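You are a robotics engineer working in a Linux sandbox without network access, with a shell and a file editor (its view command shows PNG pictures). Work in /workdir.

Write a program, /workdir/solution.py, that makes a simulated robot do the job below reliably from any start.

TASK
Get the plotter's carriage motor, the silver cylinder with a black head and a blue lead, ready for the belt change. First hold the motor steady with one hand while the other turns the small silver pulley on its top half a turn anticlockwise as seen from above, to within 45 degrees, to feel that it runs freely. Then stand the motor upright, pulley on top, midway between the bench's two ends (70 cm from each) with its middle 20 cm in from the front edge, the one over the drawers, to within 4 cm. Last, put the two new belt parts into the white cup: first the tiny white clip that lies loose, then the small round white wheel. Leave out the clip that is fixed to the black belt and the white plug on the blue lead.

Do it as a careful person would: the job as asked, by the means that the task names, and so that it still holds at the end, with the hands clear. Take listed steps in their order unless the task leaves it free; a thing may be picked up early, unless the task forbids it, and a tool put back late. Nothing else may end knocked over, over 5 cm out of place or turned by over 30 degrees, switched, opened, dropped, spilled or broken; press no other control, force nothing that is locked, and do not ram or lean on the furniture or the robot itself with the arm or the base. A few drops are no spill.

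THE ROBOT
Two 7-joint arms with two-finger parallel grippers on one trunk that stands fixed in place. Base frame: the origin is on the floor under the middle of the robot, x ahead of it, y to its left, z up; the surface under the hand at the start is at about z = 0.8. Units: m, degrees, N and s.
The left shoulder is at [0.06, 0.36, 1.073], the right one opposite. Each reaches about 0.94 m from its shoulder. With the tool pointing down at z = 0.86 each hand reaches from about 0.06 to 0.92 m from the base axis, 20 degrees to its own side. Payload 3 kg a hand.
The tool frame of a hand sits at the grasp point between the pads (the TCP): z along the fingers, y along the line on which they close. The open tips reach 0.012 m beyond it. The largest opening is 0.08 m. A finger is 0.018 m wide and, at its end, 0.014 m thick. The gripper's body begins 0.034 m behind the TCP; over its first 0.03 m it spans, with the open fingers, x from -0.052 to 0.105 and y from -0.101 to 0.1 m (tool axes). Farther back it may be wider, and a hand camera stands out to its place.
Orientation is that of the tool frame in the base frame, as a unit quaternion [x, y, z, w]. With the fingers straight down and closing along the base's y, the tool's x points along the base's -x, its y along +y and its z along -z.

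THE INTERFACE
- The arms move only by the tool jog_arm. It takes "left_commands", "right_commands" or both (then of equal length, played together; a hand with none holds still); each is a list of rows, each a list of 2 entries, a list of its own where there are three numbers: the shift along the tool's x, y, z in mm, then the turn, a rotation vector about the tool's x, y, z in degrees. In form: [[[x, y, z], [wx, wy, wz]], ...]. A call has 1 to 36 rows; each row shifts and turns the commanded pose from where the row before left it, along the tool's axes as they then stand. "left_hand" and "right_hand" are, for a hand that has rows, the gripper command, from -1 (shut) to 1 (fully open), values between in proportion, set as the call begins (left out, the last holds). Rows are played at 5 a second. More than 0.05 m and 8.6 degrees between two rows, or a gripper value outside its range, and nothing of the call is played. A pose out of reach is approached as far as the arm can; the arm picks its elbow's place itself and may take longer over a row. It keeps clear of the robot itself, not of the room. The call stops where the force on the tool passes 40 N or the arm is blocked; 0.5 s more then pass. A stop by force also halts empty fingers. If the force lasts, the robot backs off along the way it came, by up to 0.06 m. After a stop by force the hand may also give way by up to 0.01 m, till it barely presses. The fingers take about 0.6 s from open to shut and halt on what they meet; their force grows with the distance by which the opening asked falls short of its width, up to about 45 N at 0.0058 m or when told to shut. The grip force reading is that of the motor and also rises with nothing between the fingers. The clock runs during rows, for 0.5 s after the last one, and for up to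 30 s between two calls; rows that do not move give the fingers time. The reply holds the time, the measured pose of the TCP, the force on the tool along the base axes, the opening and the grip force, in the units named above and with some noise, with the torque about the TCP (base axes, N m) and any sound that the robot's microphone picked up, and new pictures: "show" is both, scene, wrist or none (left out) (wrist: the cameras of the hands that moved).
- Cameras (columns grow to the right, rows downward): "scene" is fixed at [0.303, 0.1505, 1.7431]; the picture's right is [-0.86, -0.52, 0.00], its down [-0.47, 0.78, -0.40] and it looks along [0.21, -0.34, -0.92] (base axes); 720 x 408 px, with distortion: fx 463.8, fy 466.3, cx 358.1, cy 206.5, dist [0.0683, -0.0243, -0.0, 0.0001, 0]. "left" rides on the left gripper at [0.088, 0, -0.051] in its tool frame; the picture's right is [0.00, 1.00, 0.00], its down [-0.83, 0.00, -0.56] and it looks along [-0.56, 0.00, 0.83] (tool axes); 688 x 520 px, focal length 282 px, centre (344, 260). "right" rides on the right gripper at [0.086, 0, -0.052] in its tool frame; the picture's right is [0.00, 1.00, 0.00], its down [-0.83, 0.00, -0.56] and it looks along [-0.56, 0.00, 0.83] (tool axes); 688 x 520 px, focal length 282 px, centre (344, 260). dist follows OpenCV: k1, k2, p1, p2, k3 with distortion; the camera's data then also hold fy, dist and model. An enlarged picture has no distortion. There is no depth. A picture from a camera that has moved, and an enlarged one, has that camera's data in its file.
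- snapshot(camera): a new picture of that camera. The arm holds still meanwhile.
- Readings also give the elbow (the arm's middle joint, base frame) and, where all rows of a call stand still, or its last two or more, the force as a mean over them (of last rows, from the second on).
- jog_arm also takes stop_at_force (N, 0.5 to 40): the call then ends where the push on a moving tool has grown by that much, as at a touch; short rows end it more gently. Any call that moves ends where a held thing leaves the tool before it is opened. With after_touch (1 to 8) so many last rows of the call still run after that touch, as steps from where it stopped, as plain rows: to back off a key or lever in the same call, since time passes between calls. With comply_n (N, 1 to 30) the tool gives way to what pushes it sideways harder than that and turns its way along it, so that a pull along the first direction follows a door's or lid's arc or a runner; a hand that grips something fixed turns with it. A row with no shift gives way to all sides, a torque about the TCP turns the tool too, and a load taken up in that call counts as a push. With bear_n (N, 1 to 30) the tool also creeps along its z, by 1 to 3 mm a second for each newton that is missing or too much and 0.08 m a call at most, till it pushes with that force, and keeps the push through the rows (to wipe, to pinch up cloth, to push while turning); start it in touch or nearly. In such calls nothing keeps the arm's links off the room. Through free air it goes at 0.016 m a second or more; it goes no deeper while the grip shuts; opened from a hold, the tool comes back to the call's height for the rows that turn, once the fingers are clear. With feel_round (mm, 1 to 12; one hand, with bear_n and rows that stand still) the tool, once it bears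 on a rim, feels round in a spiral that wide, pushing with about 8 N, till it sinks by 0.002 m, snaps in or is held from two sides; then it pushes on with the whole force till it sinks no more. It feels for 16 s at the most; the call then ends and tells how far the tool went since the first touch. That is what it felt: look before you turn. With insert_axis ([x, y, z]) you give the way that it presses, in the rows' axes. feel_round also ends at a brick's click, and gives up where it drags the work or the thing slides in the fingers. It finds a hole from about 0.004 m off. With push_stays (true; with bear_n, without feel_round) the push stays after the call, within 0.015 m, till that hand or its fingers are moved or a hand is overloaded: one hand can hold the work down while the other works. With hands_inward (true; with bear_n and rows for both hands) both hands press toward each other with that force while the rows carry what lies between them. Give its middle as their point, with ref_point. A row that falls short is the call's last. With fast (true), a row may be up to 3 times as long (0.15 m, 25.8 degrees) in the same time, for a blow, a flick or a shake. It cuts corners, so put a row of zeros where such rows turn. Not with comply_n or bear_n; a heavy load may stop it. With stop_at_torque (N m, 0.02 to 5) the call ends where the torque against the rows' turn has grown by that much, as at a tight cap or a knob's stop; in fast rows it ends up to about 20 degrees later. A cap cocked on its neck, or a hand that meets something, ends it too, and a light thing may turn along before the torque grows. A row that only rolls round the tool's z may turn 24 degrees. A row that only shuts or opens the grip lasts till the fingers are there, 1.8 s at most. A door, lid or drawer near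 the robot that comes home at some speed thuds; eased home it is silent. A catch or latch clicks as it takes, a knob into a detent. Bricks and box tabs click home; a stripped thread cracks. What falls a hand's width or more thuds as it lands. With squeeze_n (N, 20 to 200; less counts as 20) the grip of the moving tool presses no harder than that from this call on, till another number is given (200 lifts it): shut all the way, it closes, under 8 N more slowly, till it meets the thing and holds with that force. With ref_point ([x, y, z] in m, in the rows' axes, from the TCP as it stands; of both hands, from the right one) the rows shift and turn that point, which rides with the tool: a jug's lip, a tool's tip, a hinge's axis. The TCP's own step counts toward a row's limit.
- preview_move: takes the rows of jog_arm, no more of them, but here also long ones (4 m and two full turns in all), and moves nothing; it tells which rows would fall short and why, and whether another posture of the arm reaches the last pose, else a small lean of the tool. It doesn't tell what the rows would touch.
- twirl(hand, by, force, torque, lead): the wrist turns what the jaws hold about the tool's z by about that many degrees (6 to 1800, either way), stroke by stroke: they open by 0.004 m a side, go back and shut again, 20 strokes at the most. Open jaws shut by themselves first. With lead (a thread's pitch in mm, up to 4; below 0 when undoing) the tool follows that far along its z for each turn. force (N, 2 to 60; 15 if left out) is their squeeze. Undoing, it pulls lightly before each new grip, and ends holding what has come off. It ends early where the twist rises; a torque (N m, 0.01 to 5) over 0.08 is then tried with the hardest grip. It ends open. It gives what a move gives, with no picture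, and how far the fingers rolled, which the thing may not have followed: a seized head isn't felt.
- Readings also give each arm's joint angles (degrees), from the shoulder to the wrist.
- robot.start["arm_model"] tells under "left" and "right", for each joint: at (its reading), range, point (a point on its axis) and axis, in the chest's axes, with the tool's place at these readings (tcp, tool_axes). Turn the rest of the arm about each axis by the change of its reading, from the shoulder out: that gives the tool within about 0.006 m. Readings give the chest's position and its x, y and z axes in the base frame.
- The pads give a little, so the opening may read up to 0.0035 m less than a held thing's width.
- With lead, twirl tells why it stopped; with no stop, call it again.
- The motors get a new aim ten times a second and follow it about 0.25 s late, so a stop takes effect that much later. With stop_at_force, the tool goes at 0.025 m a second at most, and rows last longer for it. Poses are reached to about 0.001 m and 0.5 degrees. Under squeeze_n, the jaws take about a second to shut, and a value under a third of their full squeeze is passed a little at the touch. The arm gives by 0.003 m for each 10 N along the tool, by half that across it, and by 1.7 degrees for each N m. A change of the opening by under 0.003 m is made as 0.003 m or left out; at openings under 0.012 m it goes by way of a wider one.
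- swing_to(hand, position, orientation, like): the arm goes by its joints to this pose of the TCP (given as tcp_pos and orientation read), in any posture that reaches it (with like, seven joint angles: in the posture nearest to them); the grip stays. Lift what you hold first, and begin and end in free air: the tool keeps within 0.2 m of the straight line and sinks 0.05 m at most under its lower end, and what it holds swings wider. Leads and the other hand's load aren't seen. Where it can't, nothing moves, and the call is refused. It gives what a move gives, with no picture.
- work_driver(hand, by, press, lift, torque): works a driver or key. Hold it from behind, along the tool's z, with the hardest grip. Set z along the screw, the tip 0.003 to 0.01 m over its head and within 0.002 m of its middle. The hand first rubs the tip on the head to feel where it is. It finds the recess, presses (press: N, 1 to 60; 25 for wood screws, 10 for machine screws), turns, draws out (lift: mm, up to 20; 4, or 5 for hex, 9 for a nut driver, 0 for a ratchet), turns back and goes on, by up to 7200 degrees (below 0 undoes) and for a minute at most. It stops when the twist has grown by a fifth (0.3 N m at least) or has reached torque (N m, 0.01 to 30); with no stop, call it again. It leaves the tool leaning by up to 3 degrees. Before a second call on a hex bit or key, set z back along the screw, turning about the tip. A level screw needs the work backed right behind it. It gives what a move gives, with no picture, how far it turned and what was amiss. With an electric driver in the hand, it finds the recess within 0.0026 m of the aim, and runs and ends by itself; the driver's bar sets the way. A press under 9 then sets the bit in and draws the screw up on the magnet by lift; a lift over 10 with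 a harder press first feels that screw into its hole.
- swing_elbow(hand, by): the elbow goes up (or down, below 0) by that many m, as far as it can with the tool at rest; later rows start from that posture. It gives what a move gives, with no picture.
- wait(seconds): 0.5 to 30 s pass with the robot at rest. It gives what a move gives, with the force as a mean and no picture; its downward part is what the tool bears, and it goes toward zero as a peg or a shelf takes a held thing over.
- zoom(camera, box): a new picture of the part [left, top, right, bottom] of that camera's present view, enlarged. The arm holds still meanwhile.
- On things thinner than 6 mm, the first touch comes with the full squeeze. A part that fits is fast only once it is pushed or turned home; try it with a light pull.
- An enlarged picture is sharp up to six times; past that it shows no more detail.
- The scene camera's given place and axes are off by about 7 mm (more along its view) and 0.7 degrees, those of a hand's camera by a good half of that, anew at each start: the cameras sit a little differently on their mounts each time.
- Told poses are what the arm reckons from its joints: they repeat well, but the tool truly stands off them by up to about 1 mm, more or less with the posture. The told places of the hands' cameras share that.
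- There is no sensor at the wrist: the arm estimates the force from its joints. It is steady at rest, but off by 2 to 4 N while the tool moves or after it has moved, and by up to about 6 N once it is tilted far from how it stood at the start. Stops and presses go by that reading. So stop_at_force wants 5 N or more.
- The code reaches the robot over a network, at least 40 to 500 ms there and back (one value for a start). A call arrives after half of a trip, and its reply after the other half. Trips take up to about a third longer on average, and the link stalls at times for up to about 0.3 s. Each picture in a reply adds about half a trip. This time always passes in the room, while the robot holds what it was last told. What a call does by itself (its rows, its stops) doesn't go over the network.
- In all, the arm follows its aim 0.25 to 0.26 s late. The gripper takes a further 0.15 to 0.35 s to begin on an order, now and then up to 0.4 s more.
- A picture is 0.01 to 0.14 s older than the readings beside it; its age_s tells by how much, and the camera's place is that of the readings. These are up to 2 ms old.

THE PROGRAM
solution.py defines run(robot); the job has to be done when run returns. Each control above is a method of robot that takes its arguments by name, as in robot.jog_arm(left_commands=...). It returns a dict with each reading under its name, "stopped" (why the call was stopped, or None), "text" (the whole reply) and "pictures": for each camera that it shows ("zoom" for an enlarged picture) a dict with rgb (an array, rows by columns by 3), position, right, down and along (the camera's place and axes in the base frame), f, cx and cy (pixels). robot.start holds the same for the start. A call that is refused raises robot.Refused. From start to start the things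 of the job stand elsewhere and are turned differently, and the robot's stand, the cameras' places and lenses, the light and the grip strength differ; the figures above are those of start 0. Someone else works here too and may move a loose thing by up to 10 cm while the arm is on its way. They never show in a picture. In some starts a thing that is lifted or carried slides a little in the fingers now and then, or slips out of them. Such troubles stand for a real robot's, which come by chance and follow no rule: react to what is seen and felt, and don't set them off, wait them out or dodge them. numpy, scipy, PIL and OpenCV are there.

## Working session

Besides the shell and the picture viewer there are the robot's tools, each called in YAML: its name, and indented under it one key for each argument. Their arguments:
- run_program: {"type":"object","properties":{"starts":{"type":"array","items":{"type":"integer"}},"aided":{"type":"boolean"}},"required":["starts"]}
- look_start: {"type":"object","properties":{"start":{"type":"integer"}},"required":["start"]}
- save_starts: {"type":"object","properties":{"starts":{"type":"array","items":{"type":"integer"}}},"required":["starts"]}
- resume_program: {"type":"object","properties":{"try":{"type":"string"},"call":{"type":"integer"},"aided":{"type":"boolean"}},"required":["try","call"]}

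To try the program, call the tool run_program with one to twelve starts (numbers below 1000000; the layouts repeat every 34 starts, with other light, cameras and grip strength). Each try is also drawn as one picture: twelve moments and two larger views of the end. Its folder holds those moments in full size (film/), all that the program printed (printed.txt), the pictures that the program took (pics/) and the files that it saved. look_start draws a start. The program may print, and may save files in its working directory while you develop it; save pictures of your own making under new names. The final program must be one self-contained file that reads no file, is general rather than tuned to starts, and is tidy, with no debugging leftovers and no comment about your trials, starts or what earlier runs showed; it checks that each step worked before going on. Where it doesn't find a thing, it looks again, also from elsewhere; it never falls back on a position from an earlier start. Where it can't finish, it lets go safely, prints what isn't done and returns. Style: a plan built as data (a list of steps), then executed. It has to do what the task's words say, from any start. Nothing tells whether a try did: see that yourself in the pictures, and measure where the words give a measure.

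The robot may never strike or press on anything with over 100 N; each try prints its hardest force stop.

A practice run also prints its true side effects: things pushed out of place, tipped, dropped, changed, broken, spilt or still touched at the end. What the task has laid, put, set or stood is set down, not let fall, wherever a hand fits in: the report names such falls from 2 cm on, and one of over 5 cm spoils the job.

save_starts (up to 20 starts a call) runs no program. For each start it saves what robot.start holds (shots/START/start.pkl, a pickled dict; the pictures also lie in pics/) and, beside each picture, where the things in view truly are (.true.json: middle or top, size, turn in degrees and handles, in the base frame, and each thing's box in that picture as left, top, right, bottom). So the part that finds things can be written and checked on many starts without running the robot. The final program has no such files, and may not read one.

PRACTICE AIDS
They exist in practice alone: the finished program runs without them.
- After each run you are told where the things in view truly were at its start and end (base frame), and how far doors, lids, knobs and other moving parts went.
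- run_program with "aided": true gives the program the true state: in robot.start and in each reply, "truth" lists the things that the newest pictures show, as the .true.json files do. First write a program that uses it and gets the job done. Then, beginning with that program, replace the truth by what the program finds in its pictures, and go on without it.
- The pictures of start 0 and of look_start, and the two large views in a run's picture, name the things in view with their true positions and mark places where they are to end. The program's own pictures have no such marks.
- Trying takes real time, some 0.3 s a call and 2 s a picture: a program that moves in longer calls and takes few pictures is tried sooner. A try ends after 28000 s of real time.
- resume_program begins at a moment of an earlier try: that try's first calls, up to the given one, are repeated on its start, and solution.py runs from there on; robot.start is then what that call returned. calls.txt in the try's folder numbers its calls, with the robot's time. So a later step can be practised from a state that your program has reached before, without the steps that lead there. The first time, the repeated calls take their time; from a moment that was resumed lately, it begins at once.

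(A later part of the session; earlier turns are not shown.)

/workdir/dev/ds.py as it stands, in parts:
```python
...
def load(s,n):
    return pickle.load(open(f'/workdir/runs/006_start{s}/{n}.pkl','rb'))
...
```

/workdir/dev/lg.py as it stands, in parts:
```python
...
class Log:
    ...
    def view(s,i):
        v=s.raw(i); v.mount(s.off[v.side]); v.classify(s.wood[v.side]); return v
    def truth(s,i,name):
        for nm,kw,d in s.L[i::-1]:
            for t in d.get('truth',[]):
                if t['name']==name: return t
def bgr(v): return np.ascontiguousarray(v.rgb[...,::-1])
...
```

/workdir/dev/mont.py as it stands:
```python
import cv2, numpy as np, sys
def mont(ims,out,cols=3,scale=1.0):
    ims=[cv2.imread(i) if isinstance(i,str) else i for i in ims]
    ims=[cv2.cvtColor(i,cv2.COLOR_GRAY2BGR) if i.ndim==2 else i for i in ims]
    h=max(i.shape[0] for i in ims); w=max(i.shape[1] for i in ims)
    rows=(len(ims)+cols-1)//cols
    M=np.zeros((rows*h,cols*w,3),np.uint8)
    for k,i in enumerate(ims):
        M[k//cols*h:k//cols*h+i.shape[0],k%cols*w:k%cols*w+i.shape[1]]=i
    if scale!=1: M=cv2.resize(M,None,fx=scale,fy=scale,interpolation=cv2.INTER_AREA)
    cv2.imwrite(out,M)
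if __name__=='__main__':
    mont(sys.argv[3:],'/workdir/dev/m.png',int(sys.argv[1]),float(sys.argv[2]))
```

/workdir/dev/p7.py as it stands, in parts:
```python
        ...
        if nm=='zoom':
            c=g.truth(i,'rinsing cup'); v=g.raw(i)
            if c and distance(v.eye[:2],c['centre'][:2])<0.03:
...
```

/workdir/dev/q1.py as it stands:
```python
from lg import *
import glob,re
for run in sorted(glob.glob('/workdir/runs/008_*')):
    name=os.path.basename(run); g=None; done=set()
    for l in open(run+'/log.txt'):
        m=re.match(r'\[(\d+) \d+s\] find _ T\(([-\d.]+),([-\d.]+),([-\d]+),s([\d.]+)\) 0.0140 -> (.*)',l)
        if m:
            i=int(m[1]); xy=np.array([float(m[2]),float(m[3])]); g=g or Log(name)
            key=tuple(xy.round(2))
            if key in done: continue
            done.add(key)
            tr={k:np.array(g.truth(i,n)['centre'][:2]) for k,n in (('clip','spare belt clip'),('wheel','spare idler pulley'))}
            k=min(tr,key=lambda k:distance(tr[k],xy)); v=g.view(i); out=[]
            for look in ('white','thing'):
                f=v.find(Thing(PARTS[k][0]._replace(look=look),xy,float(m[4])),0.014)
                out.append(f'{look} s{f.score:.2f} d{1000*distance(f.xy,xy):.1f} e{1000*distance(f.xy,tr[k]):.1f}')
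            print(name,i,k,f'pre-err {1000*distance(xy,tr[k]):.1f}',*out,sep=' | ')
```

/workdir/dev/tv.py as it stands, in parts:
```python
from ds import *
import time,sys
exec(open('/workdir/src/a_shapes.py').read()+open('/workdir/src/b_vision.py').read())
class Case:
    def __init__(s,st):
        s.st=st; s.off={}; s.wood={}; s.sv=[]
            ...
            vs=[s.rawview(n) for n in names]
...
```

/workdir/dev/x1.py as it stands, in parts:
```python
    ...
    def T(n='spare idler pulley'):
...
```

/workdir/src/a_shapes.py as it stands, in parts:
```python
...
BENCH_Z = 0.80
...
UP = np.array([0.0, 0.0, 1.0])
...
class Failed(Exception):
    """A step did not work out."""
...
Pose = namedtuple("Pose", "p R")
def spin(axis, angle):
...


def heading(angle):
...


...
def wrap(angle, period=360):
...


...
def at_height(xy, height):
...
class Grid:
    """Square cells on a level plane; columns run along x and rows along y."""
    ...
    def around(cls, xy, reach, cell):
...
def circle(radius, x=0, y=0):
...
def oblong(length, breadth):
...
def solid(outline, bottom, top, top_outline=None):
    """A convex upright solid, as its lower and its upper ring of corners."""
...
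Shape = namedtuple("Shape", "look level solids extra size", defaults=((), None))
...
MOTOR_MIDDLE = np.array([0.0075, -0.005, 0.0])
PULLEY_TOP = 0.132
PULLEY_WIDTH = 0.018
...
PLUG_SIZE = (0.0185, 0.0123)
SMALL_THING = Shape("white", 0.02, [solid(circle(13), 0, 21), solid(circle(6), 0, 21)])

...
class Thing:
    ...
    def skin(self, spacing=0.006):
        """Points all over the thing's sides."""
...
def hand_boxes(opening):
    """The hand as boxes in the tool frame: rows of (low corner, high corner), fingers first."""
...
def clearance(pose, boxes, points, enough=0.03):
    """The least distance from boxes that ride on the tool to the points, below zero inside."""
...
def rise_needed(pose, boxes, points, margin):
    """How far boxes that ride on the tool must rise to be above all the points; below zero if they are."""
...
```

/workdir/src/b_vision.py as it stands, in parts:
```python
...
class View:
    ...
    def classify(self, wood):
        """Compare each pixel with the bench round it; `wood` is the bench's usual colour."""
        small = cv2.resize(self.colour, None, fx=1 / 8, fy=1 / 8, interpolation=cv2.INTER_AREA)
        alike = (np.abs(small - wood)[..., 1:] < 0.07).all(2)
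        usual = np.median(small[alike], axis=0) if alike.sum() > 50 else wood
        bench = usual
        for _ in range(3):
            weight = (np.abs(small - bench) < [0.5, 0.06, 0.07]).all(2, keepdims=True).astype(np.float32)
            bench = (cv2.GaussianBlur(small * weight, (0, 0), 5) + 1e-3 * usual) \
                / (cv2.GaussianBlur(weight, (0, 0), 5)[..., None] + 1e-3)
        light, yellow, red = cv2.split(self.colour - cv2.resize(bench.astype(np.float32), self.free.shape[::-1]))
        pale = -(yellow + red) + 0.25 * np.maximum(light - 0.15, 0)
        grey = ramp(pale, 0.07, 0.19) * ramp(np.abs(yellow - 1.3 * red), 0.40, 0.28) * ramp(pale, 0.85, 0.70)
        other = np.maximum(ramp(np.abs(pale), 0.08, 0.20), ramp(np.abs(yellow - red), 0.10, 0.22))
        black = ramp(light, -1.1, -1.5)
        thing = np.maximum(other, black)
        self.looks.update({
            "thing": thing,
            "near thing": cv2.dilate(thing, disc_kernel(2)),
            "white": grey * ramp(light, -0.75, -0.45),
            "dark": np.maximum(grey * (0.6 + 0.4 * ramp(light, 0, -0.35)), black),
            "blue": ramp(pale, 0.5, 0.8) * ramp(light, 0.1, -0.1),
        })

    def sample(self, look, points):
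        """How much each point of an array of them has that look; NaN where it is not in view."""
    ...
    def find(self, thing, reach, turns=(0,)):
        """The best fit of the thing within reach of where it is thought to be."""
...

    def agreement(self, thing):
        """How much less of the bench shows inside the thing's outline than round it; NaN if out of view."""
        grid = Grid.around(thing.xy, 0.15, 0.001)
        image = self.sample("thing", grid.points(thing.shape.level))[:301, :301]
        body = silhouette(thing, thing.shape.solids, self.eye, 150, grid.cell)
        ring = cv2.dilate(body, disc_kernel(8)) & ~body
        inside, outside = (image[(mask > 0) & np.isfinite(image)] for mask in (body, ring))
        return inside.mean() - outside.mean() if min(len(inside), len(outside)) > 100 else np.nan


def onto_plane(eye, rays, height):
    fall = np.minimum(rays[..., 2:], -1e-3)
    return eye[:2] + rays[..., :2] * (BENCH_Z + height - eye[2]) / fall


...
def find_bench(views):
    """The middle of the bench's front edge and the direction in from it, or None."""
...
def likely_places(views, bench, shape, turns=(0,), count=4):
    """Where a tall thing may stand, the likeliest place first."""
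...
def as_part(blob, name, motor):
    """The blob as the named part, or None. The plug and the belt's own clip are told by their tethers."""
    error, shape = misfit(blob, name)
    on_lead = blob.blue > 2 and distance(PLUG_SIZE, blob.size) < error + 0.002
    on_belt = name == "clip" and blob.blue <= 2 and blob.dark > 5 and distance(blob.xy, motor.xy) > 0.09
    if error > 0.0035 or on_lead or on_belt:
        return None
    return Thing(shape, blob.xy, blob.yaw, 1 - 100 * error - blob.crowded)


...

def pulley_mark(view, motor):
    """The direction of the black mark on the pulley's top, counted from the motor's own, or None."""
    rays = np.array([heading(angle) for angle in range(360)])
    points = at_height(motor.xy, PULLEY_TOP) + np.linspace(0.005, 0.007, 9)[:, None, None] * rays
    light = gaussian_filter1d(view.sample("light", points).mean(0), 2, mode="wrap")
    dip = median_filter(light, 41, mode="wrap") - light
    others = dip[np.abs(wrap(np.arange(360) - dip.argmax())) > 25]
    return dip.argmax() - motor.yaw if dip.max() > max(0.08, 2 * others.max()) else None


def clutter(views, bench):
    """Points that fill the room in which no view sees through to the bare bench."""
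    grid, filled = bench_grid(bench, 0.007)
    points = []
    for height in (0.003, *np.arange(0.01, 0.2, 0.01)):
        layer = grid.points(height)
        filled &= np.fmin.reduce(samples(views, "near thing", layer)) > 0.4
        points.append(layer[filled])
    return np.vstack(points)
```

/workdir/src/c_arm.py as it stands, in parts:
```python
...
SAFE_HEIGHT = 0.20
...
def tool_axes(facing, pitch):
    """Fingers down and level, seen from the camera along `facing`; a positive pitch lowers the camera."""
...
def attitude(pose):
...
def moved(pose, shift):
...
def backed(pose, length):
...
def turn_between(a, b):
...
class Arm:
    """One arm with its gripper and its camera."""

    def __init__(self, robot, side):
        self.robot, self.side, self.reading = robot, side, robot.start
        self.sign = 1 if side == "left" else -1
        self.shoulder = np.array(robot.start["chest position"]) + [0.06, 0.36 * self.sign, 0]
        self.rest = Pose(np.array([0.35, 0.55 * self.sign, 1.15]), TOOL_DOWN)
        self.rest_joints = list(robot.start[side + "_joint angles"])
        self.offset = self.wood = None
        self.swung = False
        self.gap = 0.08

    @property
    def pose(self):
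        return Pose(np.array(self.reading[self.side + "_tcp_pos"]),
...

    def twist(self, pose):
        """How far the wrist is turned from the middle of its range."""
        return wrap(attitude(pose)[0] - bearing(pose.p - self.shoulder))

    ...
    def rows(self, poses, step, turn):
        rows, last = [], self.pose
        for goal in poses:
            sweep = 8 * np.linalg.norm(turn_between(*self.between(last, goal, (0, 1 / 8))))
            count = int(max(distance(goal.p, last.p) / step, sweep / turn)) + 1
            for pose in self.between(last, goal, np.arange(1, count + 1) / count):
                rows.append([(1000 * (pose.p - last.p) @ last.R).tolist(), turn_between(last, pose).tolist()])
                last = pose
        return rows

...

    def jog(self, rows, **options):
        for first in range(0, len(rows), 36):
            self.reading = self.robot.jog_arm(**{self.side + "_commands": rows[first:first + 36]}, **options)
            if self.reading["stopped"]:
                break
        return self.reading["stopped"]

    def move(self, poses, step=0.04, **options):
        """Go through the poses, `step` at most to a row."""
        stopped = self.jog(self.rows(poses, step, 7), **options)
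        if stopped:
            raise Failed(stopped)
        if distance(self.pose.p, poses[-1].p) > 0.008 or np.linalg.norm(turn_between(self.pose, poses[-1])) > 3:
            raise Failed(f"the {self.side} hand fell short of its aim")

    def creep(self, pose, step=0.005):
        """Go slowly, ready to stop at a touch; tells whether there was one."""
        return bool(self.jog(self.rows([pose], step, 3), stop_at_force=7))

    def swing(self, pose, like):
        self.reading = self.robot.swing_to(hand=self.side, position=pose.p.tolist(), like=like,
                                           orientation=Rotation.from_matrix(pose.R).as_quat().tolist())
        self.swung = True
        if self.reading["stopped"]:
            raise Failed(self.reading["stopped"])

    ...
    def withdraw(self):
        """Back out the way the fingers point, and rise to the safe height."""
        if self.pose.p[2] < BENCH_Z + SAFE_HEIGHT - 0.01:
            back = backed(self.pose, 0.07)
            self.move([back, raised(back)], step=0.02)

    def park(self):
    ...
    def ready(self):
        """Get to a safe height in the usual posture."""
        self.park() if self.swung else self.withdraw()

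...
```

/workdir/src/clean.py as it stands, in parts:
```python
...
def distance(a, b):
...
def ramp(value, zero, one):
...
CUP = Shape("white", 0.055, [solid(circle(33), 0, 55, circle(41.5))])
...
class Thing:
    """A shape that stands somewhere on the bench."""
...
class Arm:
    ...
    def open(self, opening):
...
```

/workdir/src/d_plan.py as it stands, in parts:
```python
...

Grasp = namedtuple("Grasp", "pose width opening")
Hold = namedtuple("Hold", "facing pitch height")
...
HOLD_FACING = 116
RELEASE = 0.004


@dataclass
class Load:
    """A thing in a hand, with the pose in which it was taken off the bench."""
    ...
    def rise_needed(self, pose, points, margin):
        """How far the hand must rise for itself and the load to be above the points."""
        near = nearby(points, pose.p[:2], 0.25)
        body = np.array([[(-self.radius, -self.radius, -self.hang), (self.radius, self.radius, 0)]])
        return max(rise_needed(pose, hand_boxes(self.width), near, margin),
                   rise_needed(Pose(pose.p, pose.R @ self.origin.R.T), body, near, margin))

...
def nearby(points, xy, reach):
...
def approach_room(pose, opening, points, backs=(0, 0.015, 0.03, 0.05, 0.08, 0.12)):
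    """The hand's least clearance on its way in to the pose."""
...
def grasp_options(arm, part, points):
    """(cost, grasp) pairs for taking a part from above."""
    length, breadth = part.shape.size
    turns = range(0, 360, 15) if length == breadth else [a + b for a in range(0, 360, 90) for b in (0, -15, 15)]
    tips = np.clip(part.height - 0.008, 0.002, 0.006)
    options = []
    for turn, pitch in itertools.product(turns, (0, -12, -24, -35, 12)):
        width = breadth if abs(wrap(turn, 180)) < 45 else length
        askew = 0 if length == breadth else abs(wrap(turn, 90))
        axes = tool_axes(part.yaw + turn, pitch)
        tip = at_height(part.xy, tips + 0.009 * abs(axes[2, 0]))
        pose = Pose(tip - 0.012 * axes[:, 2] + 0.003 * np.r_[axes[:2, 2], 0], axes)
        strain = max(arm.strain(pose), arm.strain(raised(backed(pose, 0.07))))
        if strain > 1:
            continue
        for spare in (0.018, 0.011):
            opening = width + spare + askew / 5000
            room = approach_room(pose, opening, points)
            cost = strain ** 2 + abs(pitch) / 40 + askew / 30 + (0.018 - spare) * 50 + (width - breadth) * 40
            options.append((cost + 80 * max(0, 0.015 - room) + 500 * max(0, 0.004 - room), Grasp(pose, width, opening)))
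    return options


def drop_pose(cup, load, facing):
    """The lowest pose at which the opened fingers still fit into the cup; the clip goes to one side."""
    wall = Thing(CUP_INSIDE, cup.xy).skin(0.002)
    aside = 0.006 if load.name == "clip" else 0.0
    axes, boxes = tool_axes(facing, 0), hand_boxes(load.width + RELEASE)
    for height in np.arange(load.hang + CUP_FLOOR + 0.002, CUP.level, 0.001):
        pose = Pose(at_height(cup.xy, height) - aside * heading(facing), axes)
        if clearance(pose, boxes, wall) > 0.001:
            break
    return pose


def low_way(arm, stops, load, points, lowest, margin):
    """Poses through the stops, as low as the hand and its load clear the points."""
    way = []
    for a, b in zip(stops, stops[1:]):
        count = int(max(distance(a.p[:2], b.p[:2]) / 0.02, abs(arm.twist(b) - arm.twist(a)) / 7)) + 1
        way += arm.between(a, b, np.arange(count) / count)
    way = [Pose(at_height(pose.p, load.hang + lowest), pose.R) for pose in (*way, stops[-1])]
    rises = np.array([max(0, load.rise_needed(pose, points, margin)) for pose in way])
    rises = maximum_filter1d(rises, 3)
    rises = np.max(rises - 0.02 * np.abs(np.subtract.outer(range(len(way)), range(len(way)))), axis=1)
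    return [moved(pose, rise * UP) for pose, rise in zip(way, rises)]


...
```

```bash
cd /workdir/dev; cat > q3.py <<'E'
from lg import *
import glob,re
ims=[]
for run in sorted(glob.glob('/workdir/runs/008_*')):
    name=os.path.basename(run); g=None; done=0; lows=0
    for l in open(run+'/log.txt'):
        m=re.match(r'\[(\d+) \d+s\] find _ T\(([-\d.]+),([-\d.]+),([-\d]+),s([\d.]+)\) (0.1200|0.1300 \(0\)) -> T.*s([-\d.]+)\)',l)
        if m:
            over=m[6]=='0.1200'
            if over and done>=2 and float(m[7])>0.5: continue
            if not over and (float(m[7])>0.8 or lows>=2): continue
            done+=over; lows+=not over
            i=int(m[1]); xy=np.array([float(m[2]),float(m[3])]); g=g or Log(name)
            tr=np.array(g.truth(i,'rinsing cup')['centre'][:2]); v=g.view(i); out=[]
            for look in ('white','thing'):
                f=v.find(Thing(CUP._replace(look=look),xy),0.12)
                out.append(f'{look} s{f.score:.2f} e{1000*distance(f.xy,tr):.1f}')
            print(name,i,'over' if over else 'top',*out,sep=' | ')
            if float(m[7])<(0.55 if over else 0.76) and len(ims)<18: ims+=[bgr(v)]+[cv2.cvtColor((np.where(v.free,v.looks[k],0.3)*255).astype(np.uint8),8) for k in('white','thing')]
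mont(ims,'m.png',6,0.4)
E
python3 q3.py
```

```text
008_start12 | 145 | over | white s0.68 e2.9 | thing s0.61 e2.9
008_start12 | 154 | top | white s0.80 e3.8 | thing s0.86 e3.3
008_start12 | 180 | over | white s0.68 e2.9 | thing s0.64 e2.9
008_start12 | 191 | top | white s0.75 e0.5 | thing s0.91 e0.5
008_start12 | 367 | over | white s0.49 e1.5 | thing s0.62 e2.7
008_start14 | 145 | over | white s0.64 e1.0 | thing s0.58 e2.8
008_start14 | 157 | top | white s0.78 e1.4 | thing s0.90 e1.4
008_start14 | 178 | over | white s0.64 e1.0 | thing s0.60 e2.8
008_start14 | 190 | top | white s0.79 e1.4 | thing s0.90 e1.4
008_start16 | 134 | over | white s0.61 e1.6 | thing s0.64 e0.9
008_start16 | 143 | top | white s0.78 e3.3 | thing s0.97 e3.3
008_start16 | 196 | over | white s0.57 e1.3 | thing s0.72 e1.3
008_start16 | 273 | over | white s0.50 e1.3 | thing s0.61 e1.3
008_start16 | 310 | over | white s0.34 e1.6 | thing s0.75 e1.6
008_start16 | 335 | top | white s0.55 e640.0 | thing s0.37 e665.3
008_start18 | 145 | over | white s0.42 e1.0 | thing s0.64 e4.0
008_start18 | 178 | over | white s0.63 e2.2 | thing s0.67 e2.2
008_start2 | 145 | over | white s0.65 e1.0 | thing s0.65 e4.2
008_start2 | 180 | over | white s0.66 e2.0 | thing s0.64 e2.0
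008_start2 | 202 | top | white s0.21 e626.7 | thing s0.59 e516.1
008_start2 | 205 | top | white s0.34 e582.0 | thing s0.37 e520.3
008_start20 | 352 | over | white s0.80 e2.6 | thing s0.74 e2.6
008_start20 | 355 | over | white s0.64 e1.5 | thing s0.59 e1.5
008_start23 | 153 | over | white s0.60 e0.5 | thing s0.64 e3.3
008_start23 | 188 | over | white s0.66 e0.5 | thing s0.71 e0.5
008_start24 | 166 | over | white s0.73 e1.0 | thing s0.75 e1.0
008_start24 | 196 | over | white s0.67 e1.0 | thing s0.72 e1.0
008_start5 | 134 | over | white s0.62 e1.9 | thing s0.65 e3.5
008_start5 | 167 | over | white s0.60 e1.9 | thing s0.63 e4.5
008_start6 | 145 | over | white s0.64 e1.0 | thing s0.64 e4.1
008_start6 | 154 | top | white s0.75 e2.2 | thing s0.97 e2.2
008_start6 | 180 | over | white s0.39 e0.0 | thing s0.66 e1.0
008_start6 | 202 | top | white s0.26 e217.2 | thing s0.53 e270.2
008_start8 | 145 | over | white s0.71 e2.2 | thing s0.71 e2.2
008_start8 | 176 | over | white s0.66 e2.2 | thing s0.71 e2.2
```

View /workdir/dev/m.png

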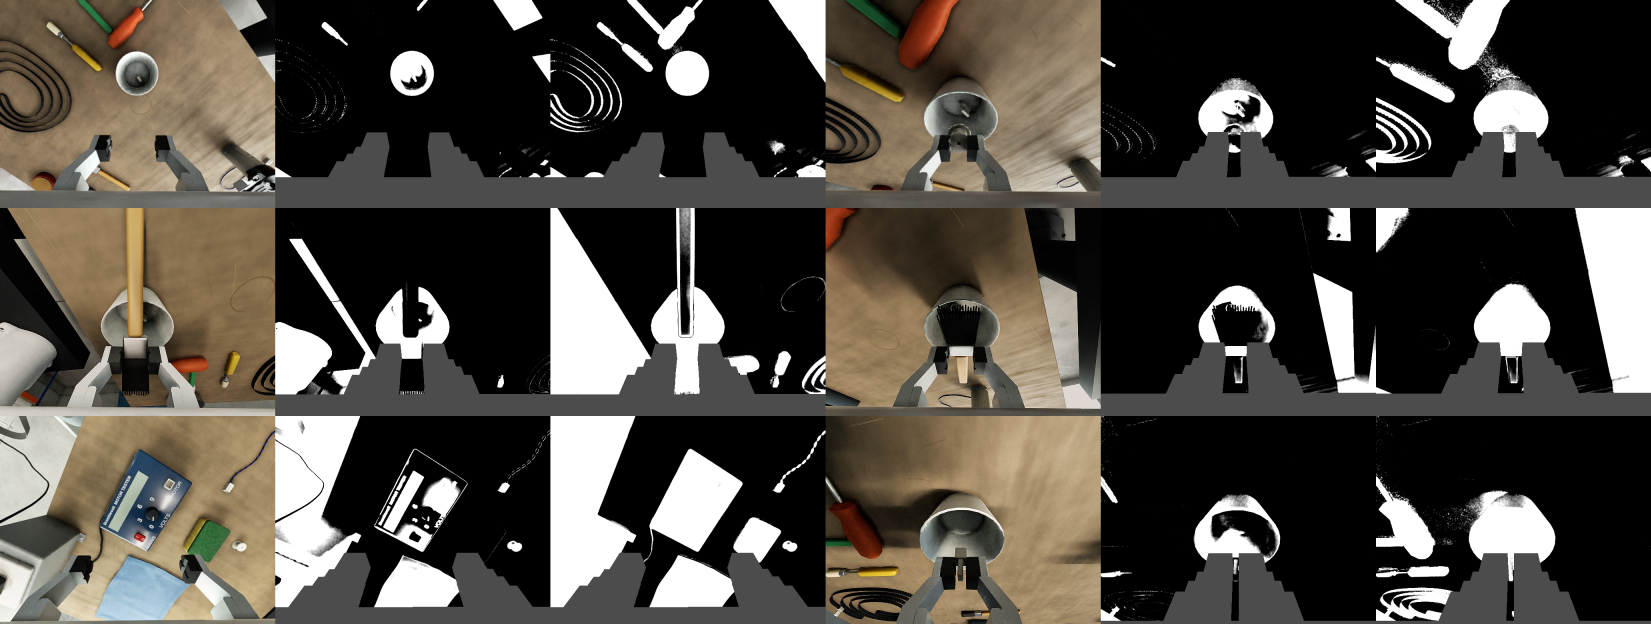

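```bash
cd /workdir/dev; python3 - <<'E'
import re
s=open('/workdir/src/b_vision.py').read()
s=s.replace('''            "white": grey * ramp(light, -0.75, -0.45),
''','''            "white": grey * ramp(light, -0.75, -0.45),
            "shaded white": grey * ramp(light, -1.3, -1.0),
''')
open('/workdir/src/b_vision.py','w').write(s)
E
sed -i "s/('white','thing')/('white','shaded white')/g" q3.py q1.py; python3 q3.py | cut -c4-; python3 q1.py | grep clip | cut -c4-
```

```text
_start12 | 145 | over | white s0.68 e2.9 | shaded white s0.71 e2.9
_start12 | 154 | top | white s0.80 e3.8 | shaded white s0.87 e3.8
_start12 | 180 | over | white s0.68 e2.9 | shaded white s0.71 e2.9
_start12 | 191 | top | white s0.75 e0.5 | shaded white s0.86 e0.5
_start12 | 367 | over | white s0.49 e1.5 | shaded white s0.64 e1.5
_start14 | 145 | over | white s0.64 e1.0 | shaded white s0.68 e1.0
_start14 | 157 | top | white s0.78 e1.4 | shaded white s0.87 e1.4
_start14 | 178 | over | white s0.64 e1.0 | shaded white s0.69 e1.0
_start14 | 190 | top | white s0.79 e1.4 | shaded white s0.87 e1.4
_start16 | 134 | over | white s0.61 e1.6 | shaded white s0.65 e1.6
_start16 | 143 | top | white s0.78 e3.3 | shaded white s0.93 e3.3
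_start16 | 196 | over | white s0.57 e1.3 | shaded white s0.69 e1.3
_start16 | 273 | over | white s0.50 e1.3 | shaded white s0.54 e1.3
_start16 | 310 | over | white s0.34 e1.6 | shaded white s0.44 e1.6
_start16 | 335 | top | white s0.55 e640.0 | shaded white s0.53 e640.6
_start18 | 145 | over | white s0.42 e1.0 | shaded white s0.65 e1.0
_start18 | 178 | over | white s0.63 e2.2 | shaded white s0.66 e2.2
_start2 | 145 | over | white s0.65 e1.0 | shaded white s0.66 e2.2
_start2 | 180 | over | white s0.66 e2.0 | shaded white s0.73 e2.0
_start2 | 202 | top | white s0.21 e626.7 | shaded white s0.20 e628.0
_start2 | 205 | top | white s0.34 e582.0 | shaded white s0.40 e582.0
_start20 | 352 | over | white s0.80 e2.6 | shaded white s0.84 e2.6
_start20 | 355 | over | white s0.64 e1.5 | shaded white s0.65 e1.5
_start23 | 153 | over | white s0.60 e0.5 | shaded white s0.64 e0.5
_start23 | 188 | over | white s0.66 e0.5 | shaded white s0.71 e0.5
_start24 | 166 | over | white s0.73 e1.0 | shaded white s0.74 e1.0
_start24 | 196 | over | white s0.67 e1.0 | shaded white s0.71 e1.0
_start5 | 134 | over | white s0.62 e1.9 | shaded white s0.66 e1.9
_start5 | 167 | over | white s0.60 e1.9 | shaded white s0.64 e1.9
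_start6 | 145 | over | white s0.64 e1.0 | shaded white s0.68 e1.0
_start6 | 154 | top | white s0.75 e2.2 | shaded white s0.91 e2.2
_start6 | 180 | over | white s0.39 e0.0 | shaded white s0.62 e0.0
_start6 | 202 | top | white s0.26 e217.2 | shaded white s0.36 e275.1
_start8 | 145 | over | white s0.71 e2.2 | shaded white s0.72 e2.2
_start8 | 176 | over | white s0.66 e2.2 | shaded white s0.70 e2.2
_start12 | 139 | clip | pre-err 1.4 | white s0.81 d0.0 e1.4 | shaded white s0.84 d0.5 e1.0
_start14 | 139 | clip | pre-err 1.6 | white s0.63 d4.7 e6.0 | shaded white s0.65 d2.2 e2.7
_start14 | 172 | clip | pre-err 1.9 | white s0.65 d3.0 e3.6 | shaded white s0.68 d2.1 e2.7
_start16 | 128 | clip | pre-err 2.7 | white s0.59 d1.0 e1.9 | shaded white s0.59 d1.0 e1.9
_start16 | 258 | clip | pre-err 379.6 | white s0.50 d8.9 e382.4 | shaded white s0.50 d8.9 e382.4
_start18 | 139 | clip | pre-err 1.8 | white s0.43 d2.0 e1.7 | shaded white s0.60 d1.8 e0.6
_start2 | 139 | clip | pre-err 1.3 | white s0.52 d3.2 e2.1 | shaded white s0.53 d3.2 e2.1
_start20 | 346 | clip | pre-err 3.2 | white s0.81 d2.2 e1.4 | shaded white s0.84 d2.2 e1.4
_start23 | 126 | clip | pre-err 3.0 | white s0.52 d7.2 e4.5 | shaded white s0.52 d7.2 e4.5
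_start24 | 160 | clip | pre-err 2.9 | white s0.91 d2.2 e0.7 | shaded white s0.91 d2.2 e0.7
_start5 | 128 | clip | pre-err 0.8 | white s0.71 d3.5 e3.4 | shaded white s0.72 d1.8 e2.1
_start5 | 227 | clip | pre-err 1.0 | white s0.70 d2.5 e3.2 | shaded white s0.71 d2.5 e3.2
_start6 | 139 | clip | pre-err 1.2 | white s0.76 d2.0 e1.6 | shaded white s0.76 d2.0 e1.6
_start8 | 139 | clip | pre-err 1.7 | white s0.83 d1.1 e1.9 | shaded white s0.88 d1.1 e1.9
```

```bash
cd /workdir/dev; ls -la | head -60; cat t5.py; ls ../runs | tr '\n' ' '
```

```text
total 200532
drwxr-xr-x 2 agent agent      4096 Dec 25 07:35 .
drwxr-xr-x 8 agent agent      4096 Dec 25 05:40 ..
-rw-r--r-- 1 agent agent      1813 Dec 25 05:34 ba.pkl
-rw-r--r-- 1 agent agent      1950 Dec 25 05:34 ba.py
-rw-r--r-- 1 agent agent      2351 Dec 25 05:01 base.py
-rw-r--r-- 1 agent agent      1045 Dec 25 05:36 col.py
-rw-r--r-- 1 agent agent  71570143 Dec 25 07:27 cz.pkl
-rw-r--r-- 1 agent agent       884 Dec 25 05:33 ds.py
-rw-r--r-- 1 agent agent      1459 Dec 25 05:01 ex1.py
-rw-r--r-- 1 agent agent      1685 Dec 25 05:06 ex2.py
-rw-r--r-- 1 agent agent      2231 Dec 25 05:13 ex3.py
-rw-r--r-- 1 agent agent      3531 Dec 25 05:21 ex4.py
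-rw-r--r-- 1 agent agent      1402 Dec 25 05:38 head.py
-rw-r--r-- 1 agent agent      1743 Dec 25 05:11 kin.py
-rw-r--r-- 1 agent agent      2043 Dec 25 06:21 lg.py
-rw-r--r-- 1 agent agent    741725 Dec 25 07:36 m.png
-rw-r--r-- 1 agent agent    598688 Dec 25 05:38 m0.png
-rw-r--r-- 1 agent agent   2432547 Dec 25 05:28 m1.png
-rw-r--r-- 1 agent agent   3849307 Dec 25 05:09 m2.png
-rw-r--r-- 1 agent agent       668 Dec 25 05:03 mont.py
-rw-r--r-- 1 agent agent       702 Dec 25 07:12 p1.py
-rw-r--r-- 1 agent agent       700 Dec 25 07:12 p2.py
-rw-r--r-- 1 agent agent       897 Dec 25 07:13 p3.py
-rw-r--r-- 1 agent agent       642 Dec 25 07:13 p4.py
-rw-r--r-- 1 agent agent       450 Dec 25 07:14 p5.py
-rw-r--r-- 1 agent agent      1126 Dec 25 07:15 p6.py
-rw-r--r-- 1 agent agent       874 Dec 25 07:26 p7.py
-rw-r--r-- 1 agent agent      1152 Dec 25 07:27 p8.py
-rw-r--r-- 1 agent agent      1333 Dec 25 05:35 pad.pkl
-rw-r--r-- 1 agent agent      1793 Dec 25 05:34 pad.py
-rw-r--r-- 1 agent agent       894 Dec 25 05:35 pad2.py
-rw-r--r-- 1 agent agent      1108 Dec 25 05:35 pad3.py
-rw-r--r-- 1 agent agent       241 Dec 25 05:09 pk.py
-rw-r--r-- 1 agent agent 125965061 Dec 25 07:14 pz.pkl
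-rw-r--r-- 1 agent agent      1009 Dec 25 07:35 q1.py
-rw-r--r-- 1 agent agent       563 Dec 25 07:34 q2.py
-rw-r--r-- 1 agent agent      1173 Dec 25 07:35 q3.py
-rw-r--r-- 1 agent agent       467 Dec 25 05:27 sh.py
-rw-r--r-- 1 agent agent       643 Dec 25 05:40 t1.py
-rw-r--r-- 1 agent agent       623 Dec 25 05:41 t2.py
-rw-r--r-- 1 agent agent      1392 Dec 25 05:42 t3.py
-rw-r--r-- 1 agent agent      2008 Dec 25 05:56 t4.py
-rw-r--r-- 1 agent agent      1016 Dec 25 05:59 t5.py
-rw-r--r-- 1 agent agent       969 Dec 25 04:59 tab.py
-rw-r--r-- 1 agent agent       501 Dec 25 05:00 tab2.py
-rw-r--r-- 1 agent agent       914 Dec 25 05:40 tv.py
-rw-r--r-- 1 agent agent      1300 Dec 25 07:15 x1.py
from tv import *
exec(open('/workdir/src/c_arm.py').read()+open('/workdir/src/d_plan.py').read()+open('/workdir/src/e_job.py').read())
class FR:
    def __init__(s,st): s.start=pickle.load(open(f'/workdir/shots/{st}/start.pkl','rb'))
for st in ST:
    c=Case(st); j=Job(FR(st)); j.views=c.sv; j.bench=find_bench(c.sv)
    j.clutter=clutter(c.sv,j.bench); j.seen=sightings(c.sv,j.bench)
    j.motor=Thing(MOTOR,P(c,'motor pulley'),c.T['carriage motor']['yaw']+90); j.cup=Thing(CUP,P(c,'rinsing cup')); j.tell_from_clutter()
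    def nm(xy):
        k=min(('spare belt clip','spare idler pulley','motor lead plug'),key=lambda n:distance(P(c,n),xy)); 
        return k.split()[-1] if distance(P(c,k),xy)<0.012 else str((xy-j.bench.front).round(2))
    B=small_things(j.seen)
    print(st,len(B))
    for b in sorted(B,key=lambda b:unlikeness(b,'clip')):
        print('    %-14s'%nm(b.xy),mm(b.size),'d%.0f b%.0f c%.2f n%d'%(b.dark,b.blue,b.crowded,b.sightings),'%.1f %.1f'%(unlikeness(b,'clip'),unlikeness(b,'wheel')))
003_start0 004_start0 005_start0 006_start1 006_start12 006_start16 006_start2 006_start20 006_start24 006_start5 006_start6 006_start8 006_start9 007_start0 007_start1 007_start3 007_start4 008_start12 008_start14 008_start16 008_start18 008_start2 008_start20 008_start23 008_start24 008_start5 008_start6 008_start8 008_start9 009_start12 009_start18 009_start2 009_start20 
```

```bash
cd /workdir/dev; cat tv.py ds.py; cat > q4.py <<'E'
from lg import *
import glob
for run in sorted(glob.glob('/workdir/runs/00[78]_*')):
    name=os.path.basename(run); g=Log(name)
    idx=[i for i,(nm,kw,d) in enumerate(g.L[:26]) if nm=='snapshot']
    vs=[g.view(i) for i in idx]; b=find_bench(vs); tr=np.array(g.truth(26,'rinsing cup')['centre'][:2])
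    print(name,*[look+' '+' '.join(f'{f.score:.2f}{"*" if distance(f.xy,tr)<0.02 else " "}' for f in likely_places(vs,b,CUP._replace(look=look),count=3)) for look in('white','shaded white')],sep=' | ')
E
python3 q4.py
```

```text
from ds import *
import time,sys
exec(open('/workdir/src/a_shapes.py').read()+open('/workdir/src/b_vision.py').read())
class Case:
    def __init__(s,st):
        s.st=st; s.off={}; s.wood={}; s.sv=[]
        for h,names in (('left',['sv0','sv2','sv3']),('right',['sv1','sv4','sv5','sv6'])):
            vs=[s.rawview(n) for n in names]
            s.off[h],c=camera_offset(vs); s.c=c
            for v in vs: v.mount(s.off[h])
            s.wood[h]=np.median(np.vstack([v.wood_samples() for v in vs]),0)
            for v in vs: v.classify(s.wood[h])
            s.sv+=vs
        s.T=s.sv[-1].T
    def rawview(s,n):
        pic,p,R,w,T=raw(s.st,n); v=View(pic,Pose(p,R),w); v.T=T; v.rgb=pic['rgb']; return v
    def view(s,n):
        v=s.rawview(n); v.mount(s.off[side(n)]); v.classify(s.wood[side(n)]); return v
def P(v,n): return np.array(v.T[n]['centre'][:2])
def mm(x): return (np.asarray(x)*1000).round(1)
import pickle, numpy as np, cv2, glob
from scipy.spatial.transform import Rotation as Rot
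np.set_printoptions(precision=4, suppress=True, linewidth=170)
ST=[1,2,5,6,8,9,12,16,20,24]
def load(s,n):
    return pickle.load(open(f'/workdir/runs/006_start{s}/{n}.pkl','rb'))
SIDE={'sv0':'left','sv2':'left','sv3':'left','sv1':'right','sv4':'right','sv5':'right','sv6':'right','motor':'right','cup':'right','clip':'right','plug':'left','wheel':'left','clip_pre':'right','cup_pre':'right','turn0':'right','turn1':'right'}
def side(n):
    if n.startswith('hold'): return 'left'
    if n.startswith('cal'): return n.split('_')[1]
    return SIDE.get(n) or SIDE[n[1:]]
def raw(s,n):
    r=load(s,n); h=side(n); st=r['state']
    pic=r['pictures'].get('zoom') or r['pictures'][h]
    return pic,np.array(st[h+'_tcp_pos']),Rot.from_quat(st[h+'_orientation']).as_matrix(),st[h+'_width'],r['all']Traceback (most recent call last):
  File "/workdir/dev/q4.py", line 4, in <module>
    name=os.path.basename(run); g=Log(name)
                                  ~~~^^^^^^
  File "/workdir/dev/lg.py", line 7, in __init__
    s.L=pickle.load(open(f'/workdir/runs/{run}/log.pkl','rb')); s.off={}; s.wood={}
                    ~~~~^^^^^^^^^^^^^^^^^^^^^^^^^^^^^^^^^^^^^
FileNotFoundError: [Errno 2] No such file or directory: '/workdir/runs/007_start0/log.pkl'
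```

```bash
cd /workdir/dev; sed -i 's/00\[78\]_/008_/' q4.py; python3 q4.py; df -h /workdir | tail -1; du -sh /workdir/runs
```

```text
008_start12 | white 0.54* 0.26  0.23  | shaded white 0.56* 0.25  0.25 
008_start14 | white 0.32* 0.29  0.24  | shaded white 0.35* 0.29  0.24 
008_start16 | white 0.55* 0.25  0.25  | shaded white 0.57* 0.25  0.25 
008_start18 | white 0.56* 0.24  0.22  | shaded white 0.58* 0.24  0.22 
008_start2 | white 0.56* 0.25  0.22  | shaded white 0.56* 0.23  0.22 
008_start20 | white 0.54* 0.23  0.22  | shaded white 0.54* 0.22  0.22 
008_start23 | white 0.55* 0.27  0.22  | shaded white 0.56* 0.24  0.23 
008_start24 | white 0.43* 0.23  0.23  | shaded white 0.45* 0.23  0.23 
008_start5 | white 0.49* 0.21  0.20  | shaded white 0.50* 0.22  0.21 
008_start6 | white 0.57* 0.27  0.25  | shaded white 0.58* 0.27  0.22 
008_start8 | white 0.52* 0.24  0.21  | shaded white 0.54* 0.21  0.21 
008_start9 | white 0.61* 0.27  0.22  | shaded white 0.62* 0.21  0.21 
/dev/vda        252G  3.7G   78G   5% /
1.9G	/workdir/runs
```

```bash
cd /workdir/src; python3 - <<'E'
def sub(f,a,b,n=1):
    s=open(f).read(); assert s.count(a)>=1,(f,a[:60]); s=s.replace(a,b) if n==0 else s.replace(a,b,n); open(f,'w').write(s)
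def cut(f,a,b,new=''):
    s=open(f).read(); i=s.index(a); j=s.index(b,i); open(f,'w').write(s[:i]+new+s[j:])
# shapes
f='a_shapes.py'
cut(f,'PULLEY_TOP = 0.132','PLUG_SIZE','''PULLEY = Shape("light", 0.132, [solid(circle(9), 131, 132)])
PULLEY_WIDTH = 0.018

WHITE = "shaded white"
CUP = Shape(WHITE, 0.055, [solid(circle(33), 0, 55, circle(41.5))])
CUP_INSIDE = Shape(WHITE, 0.055, [solid(circle(31), 3, 55, circle(39.5))])
CUP_FLOOR = 0.003

# The ways in which each part can rest on the bench, the usual one first.
PARTS = {
    "clip": [
        Shape(WHITE, 0.009, [solid(oblong(16, 9), 0, 9), solid(oblong(14, 4), 9, 21)], size=(0.016, 0.009)),
        Shape(WHITE, 0.007, [solid(oblong(21, 16), 0, 8)], size=(0.021, 0.016)),
        Shape(WHITE, 0.015, [solid(oblong(21, 8), 0, 16)], size=(0.021, 0.009)),
    ],
    "wheel": [
        Shape(WHITE, 0.014, [solid(circle(12), 0, 14)], size=(0.024, 0.024)),
        Shape(WHITE, 0.012, [solid(oblong(24, 14), 0, 24)], size=(0.024, 0.014)),
    ],
}
PART_HEIGHT = 0.021
''')
sub(f,'SMALL_THING = Shape("white"','SMALL_THING = Shape(WHITE')
# vision
f='b_vision.py'
cut(f,'    def agreement(self','\ndef onto_plane')
sub(f,'''    if error > 0.0035 or on_lead or on_belt:
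        return None
    return Thing(shape, blob.xy, blob.yaw, 1 - 100 * error - blob.crowded)''','''    score = 1 - 100 * error - blob.crowded
    if error > 0.0035 or score < 0.55 or on_lead or on_belt:
        return None
    return Thing(shape, blob.xy, blob.yaw, score)''')
cut(f,'def pulley_mark','def clutter','''def pulley_mark(view, pulley):
    """The direction of the black mark on the pulley's top, or None."""
    rays = np.array([heading(angle) for angle in range(360)])
    points = at_height(pulley.xy, PULLEY.level) + np.linspace(0.005, 0.007, 9)[:, None, None] * rays
    light = gaussian_filter1d(view.sample("light", points).mean(0), 2, mode="wrap")
    dip = median_filter(light, 41, mode="wrap") - light
    others = dip[np.abs(wrap(np.arange(360) - dip.argmax())) > 25]
    return dip.argmax() if dip.max() > max(0.08, 2 * others.max()) else None


# What lies in the cup: places on its edges, counted from the cup's middle, and the area (mm2) that they span.
Contents = namedtuple("Contents", "places area")


def cup_contents(view, cup):
    grid = Grid.around(cup.xy, 0.035, 0.0003)
    light = np.nan_to_num(view.sample("light", grid.points(0.01)))
    sharpness = np.hypot(*np.gradient(light - cv2.GaussianBlur(light, (0, 0), 4)))
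    edges = (sharpness > 0.045) & (distance(grid.xy, cup.xy) < 0.026)
    _, labels, stats, _ = cv2.connectedComponentsWithStats(edges.astype(np.uint8))
    places = grid.xy[edges & (stats[labels, cv2.CC_STAT_AREA] > 25)] - cup.xy
    area = cv2.contourArea(cv2.convexHull(np.float32(1000 * places))) if len(places) else 0
    return Contents(places[::10], area)


''')
# arm
f='c_arm.py'
sub(f,'''        self.gap = 0.08

''','''        self.gap = 0.08
        self.aim = self.pose

''')
sub(f,'''    """One arm with its gripper and its camera."""''','''    """One arm with its gripper and its camera. `aim` and `gap` are the pose and the opening last asked for."""''')
sub(f,'rows, last = [], self.pose','rows, last = [], self.aim')
cut(f,'    def jog(self','    def creep','''    def jog(self, rows, **options):
        """Play the rows; tells why they were stopped, or None."""
        for first in range(0, len(rows), 36):
            batch = rows[first:first + 36]
            self.reading = self.robot.jog_arm(**{self.side + "_commands": batch}, **options)
            for shift, turn in batch:
                self.aim = Pose(self.aim.p + self.aim.R @ shift / 1000, self.aim.R @ spin(turn, 1))
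            if self.reading["stopped"] or self.is_high():
                self.aim = self.pose
            if self.reading["stopped"]:
                break
        return self.reading["stopped"]

    def move(self, poses, step=0.04):
        """Go through the poses, `step` at most to a row."""
        stopped = self.jog(self.rows(poses, step, 7))
        if stopped:
            raise Failed(stopped)
        if distance(self.pose.p, poses[-1].p) > 0.008 or np.linalg.norm(turn_between(self.pose, poses[-1])) > 3:
            self.aim = self.pose
            raise Failed(f"the {self.side} hand fell short of its aim")

''')
sub(f,'''        self.swung = True
        if''','''        self.swung, self.aim = True, self.pose
        if''')
sub(f,'''    def twist(self''','''    def is_high(self):
        return self.pose.p[2] > BENCH_Z + SAFE_HEIGHT - 0.015

    def is_empty(self):
        """Whether the fingers have closed on nothing."""
        return self.opening < 0.002

    def twist(self''')
sub(f,'''        if self.pose.p[2] < BENCH_Z + SAFE_HEIGHT - 0.01:
            back = backed(self.pose, 0.07)''','''        if not self.is_high():
            back = backed(self.aim, 0.07)''')
sub(f,'''        self.park() if self.swung else self.withdraw()''','''        if self.swung:
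            self.park()
        self.withdraw()''')
# planning
f='d_plan.py'
sub(f,'RELEASE = 0.004\n','''RELEASE = 0.004
WIDE_RELEASE = 0.03
# Ways to stand in the cup, as the hand's pitch and how far ahead of the cup's middle it is.
LEANS = [(0, 0), (-15, -0.008), (15, 0.008), (-8, -0.012), (8, 0.012)]
''')
sub(f,'''        return max(rise_needed(pose, hand_boxes(self.width), near, margin),
                   rise_needed(Pose(pose.p, pose.R @ self.origin.R.T), body, near, margin))''','''        axes = pose.R @ self.origin.R.T @ spin(UP, attitude(self.origin)[0])
        return max(rise_needed(pose, hand_boxes(self.width), near, margin),
                   rise_needed(Pose(pose.p, axes), body, near, margin))''')
sub(f,'PULLEY_TOP','PULLEY.level',0)
sub(f,'''    tips = np.clip(part.height - 0.008, 0.002, 0.006)
''','')
sub(f,'at_height(part.xy, tips + 0.009','at_height(part.xy, 0.003 + 0.009')
sub(f,'''            options.append((cost + 80 * max(0, 0.015 - room) + 500 * max(0, 0.004 - room), Grasp(pose, width, opening)))''',
'''            cost += 80 * max(0, 0.015 - room) + 500 * max(0, 0.004 - room)
            options.append((cost, Grasp(pose, opening)))''')
sub(f,'"pose width opening"','"pose opening"')
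cut(f,'def drop_pose','def low_way','''def first_fit_in_cup(cup, poses, opening):
    """The first of the poses at which the fingers, opened that wide, keep off the cup's wall; else the last."""
    wall, boxes = Thing(CUP_INSIDE, cup.xy).skin(0.002), hand_boxes(opening)
    return next((pose for pose in poses if clearance(pose, boxes, wall) > 0.001), poses[-1])


def drop_options(arm, cup, contents, load, points):
    """(cost, pose) pairs for letting go low in the cup, beside what lies there or leaving room for more."""
    inside = np.array([at_height(cup.xy + xy, CUP_FLOOR + PART_HEIGHT) for xy in contents.places]).reshape(-1, 3)
    points = nearby(points, cup.xy, 0.2)
    heights = np.arange(load.hang + CUP_FLOOR + 0.002, CUP.level, 0.001)
    options = []
    for pitch, ahead in LEANS:
        poses = [Pose(at_height(cup.xy + (ahead, 0), height), tool_axes(0, pitch)) for height in heights]
        height = first_fit_in_cup(cup, poses, load.width + RELEASE).p[2] - BENCH_Z
        for facing in range(-180, 180, 20):
            pose = Pose(at_height(cup.xy, height) + ahead * heading(facing), tool_axes(facing, pitch))
            pose = moved(pose, UP * max(0, load.rise_needed(pose, inside, 0.002)))
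            strain = max(arm.strain(pose), arm.strain(backed(pose, 0.07)))
            if strain < 1:
                room = approach_room(pose, WIDE_RELEASE, points, (0, 0.03, 0.06))
                cost = strain ** 2 + abs(arm.twist(pose) - arm.twist(load.origin)) / 300 + 150 * max(0, 0.02 - room)
                cost += 50 * (pose.p[2] - BENCH_Z) + abs(pitch - attitude(load.origin)[1]) / 200
                options.append((cost - (0 if len(inside) else 60 * abs(ahead)), pose))
    return options


''')
E
sed -n 1,5p d_plan.py; grep -n "def height" -B2 -A3 a_shapes.py; grep -n "\.height" *.py | grep -v clean
```

```text
# ---------------------------------------------------------------- planning

Grasp = namedtuple("Grasp", "pose opening")
Hold = namedtuple("Hold", "facing pitch height")

149-
150-    @property
151:    def height(self):
152-        return max(s[..., 2].max() for s in self.shape.solids)
153-
154-    def skin(self, spacing=0.006):
d_plan.py:54:    return Pose(at_height(xy, hold.height) + 0.003 * heading(hold.facing), tool_axes(hold.facing, hold.pitch))
d_plan.py:67:        cost = abs(hold.facing - HOLD_FACING) / 40 + (hold.pitch + 75) / 25 + (0.060 - hold.height) * 20
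```

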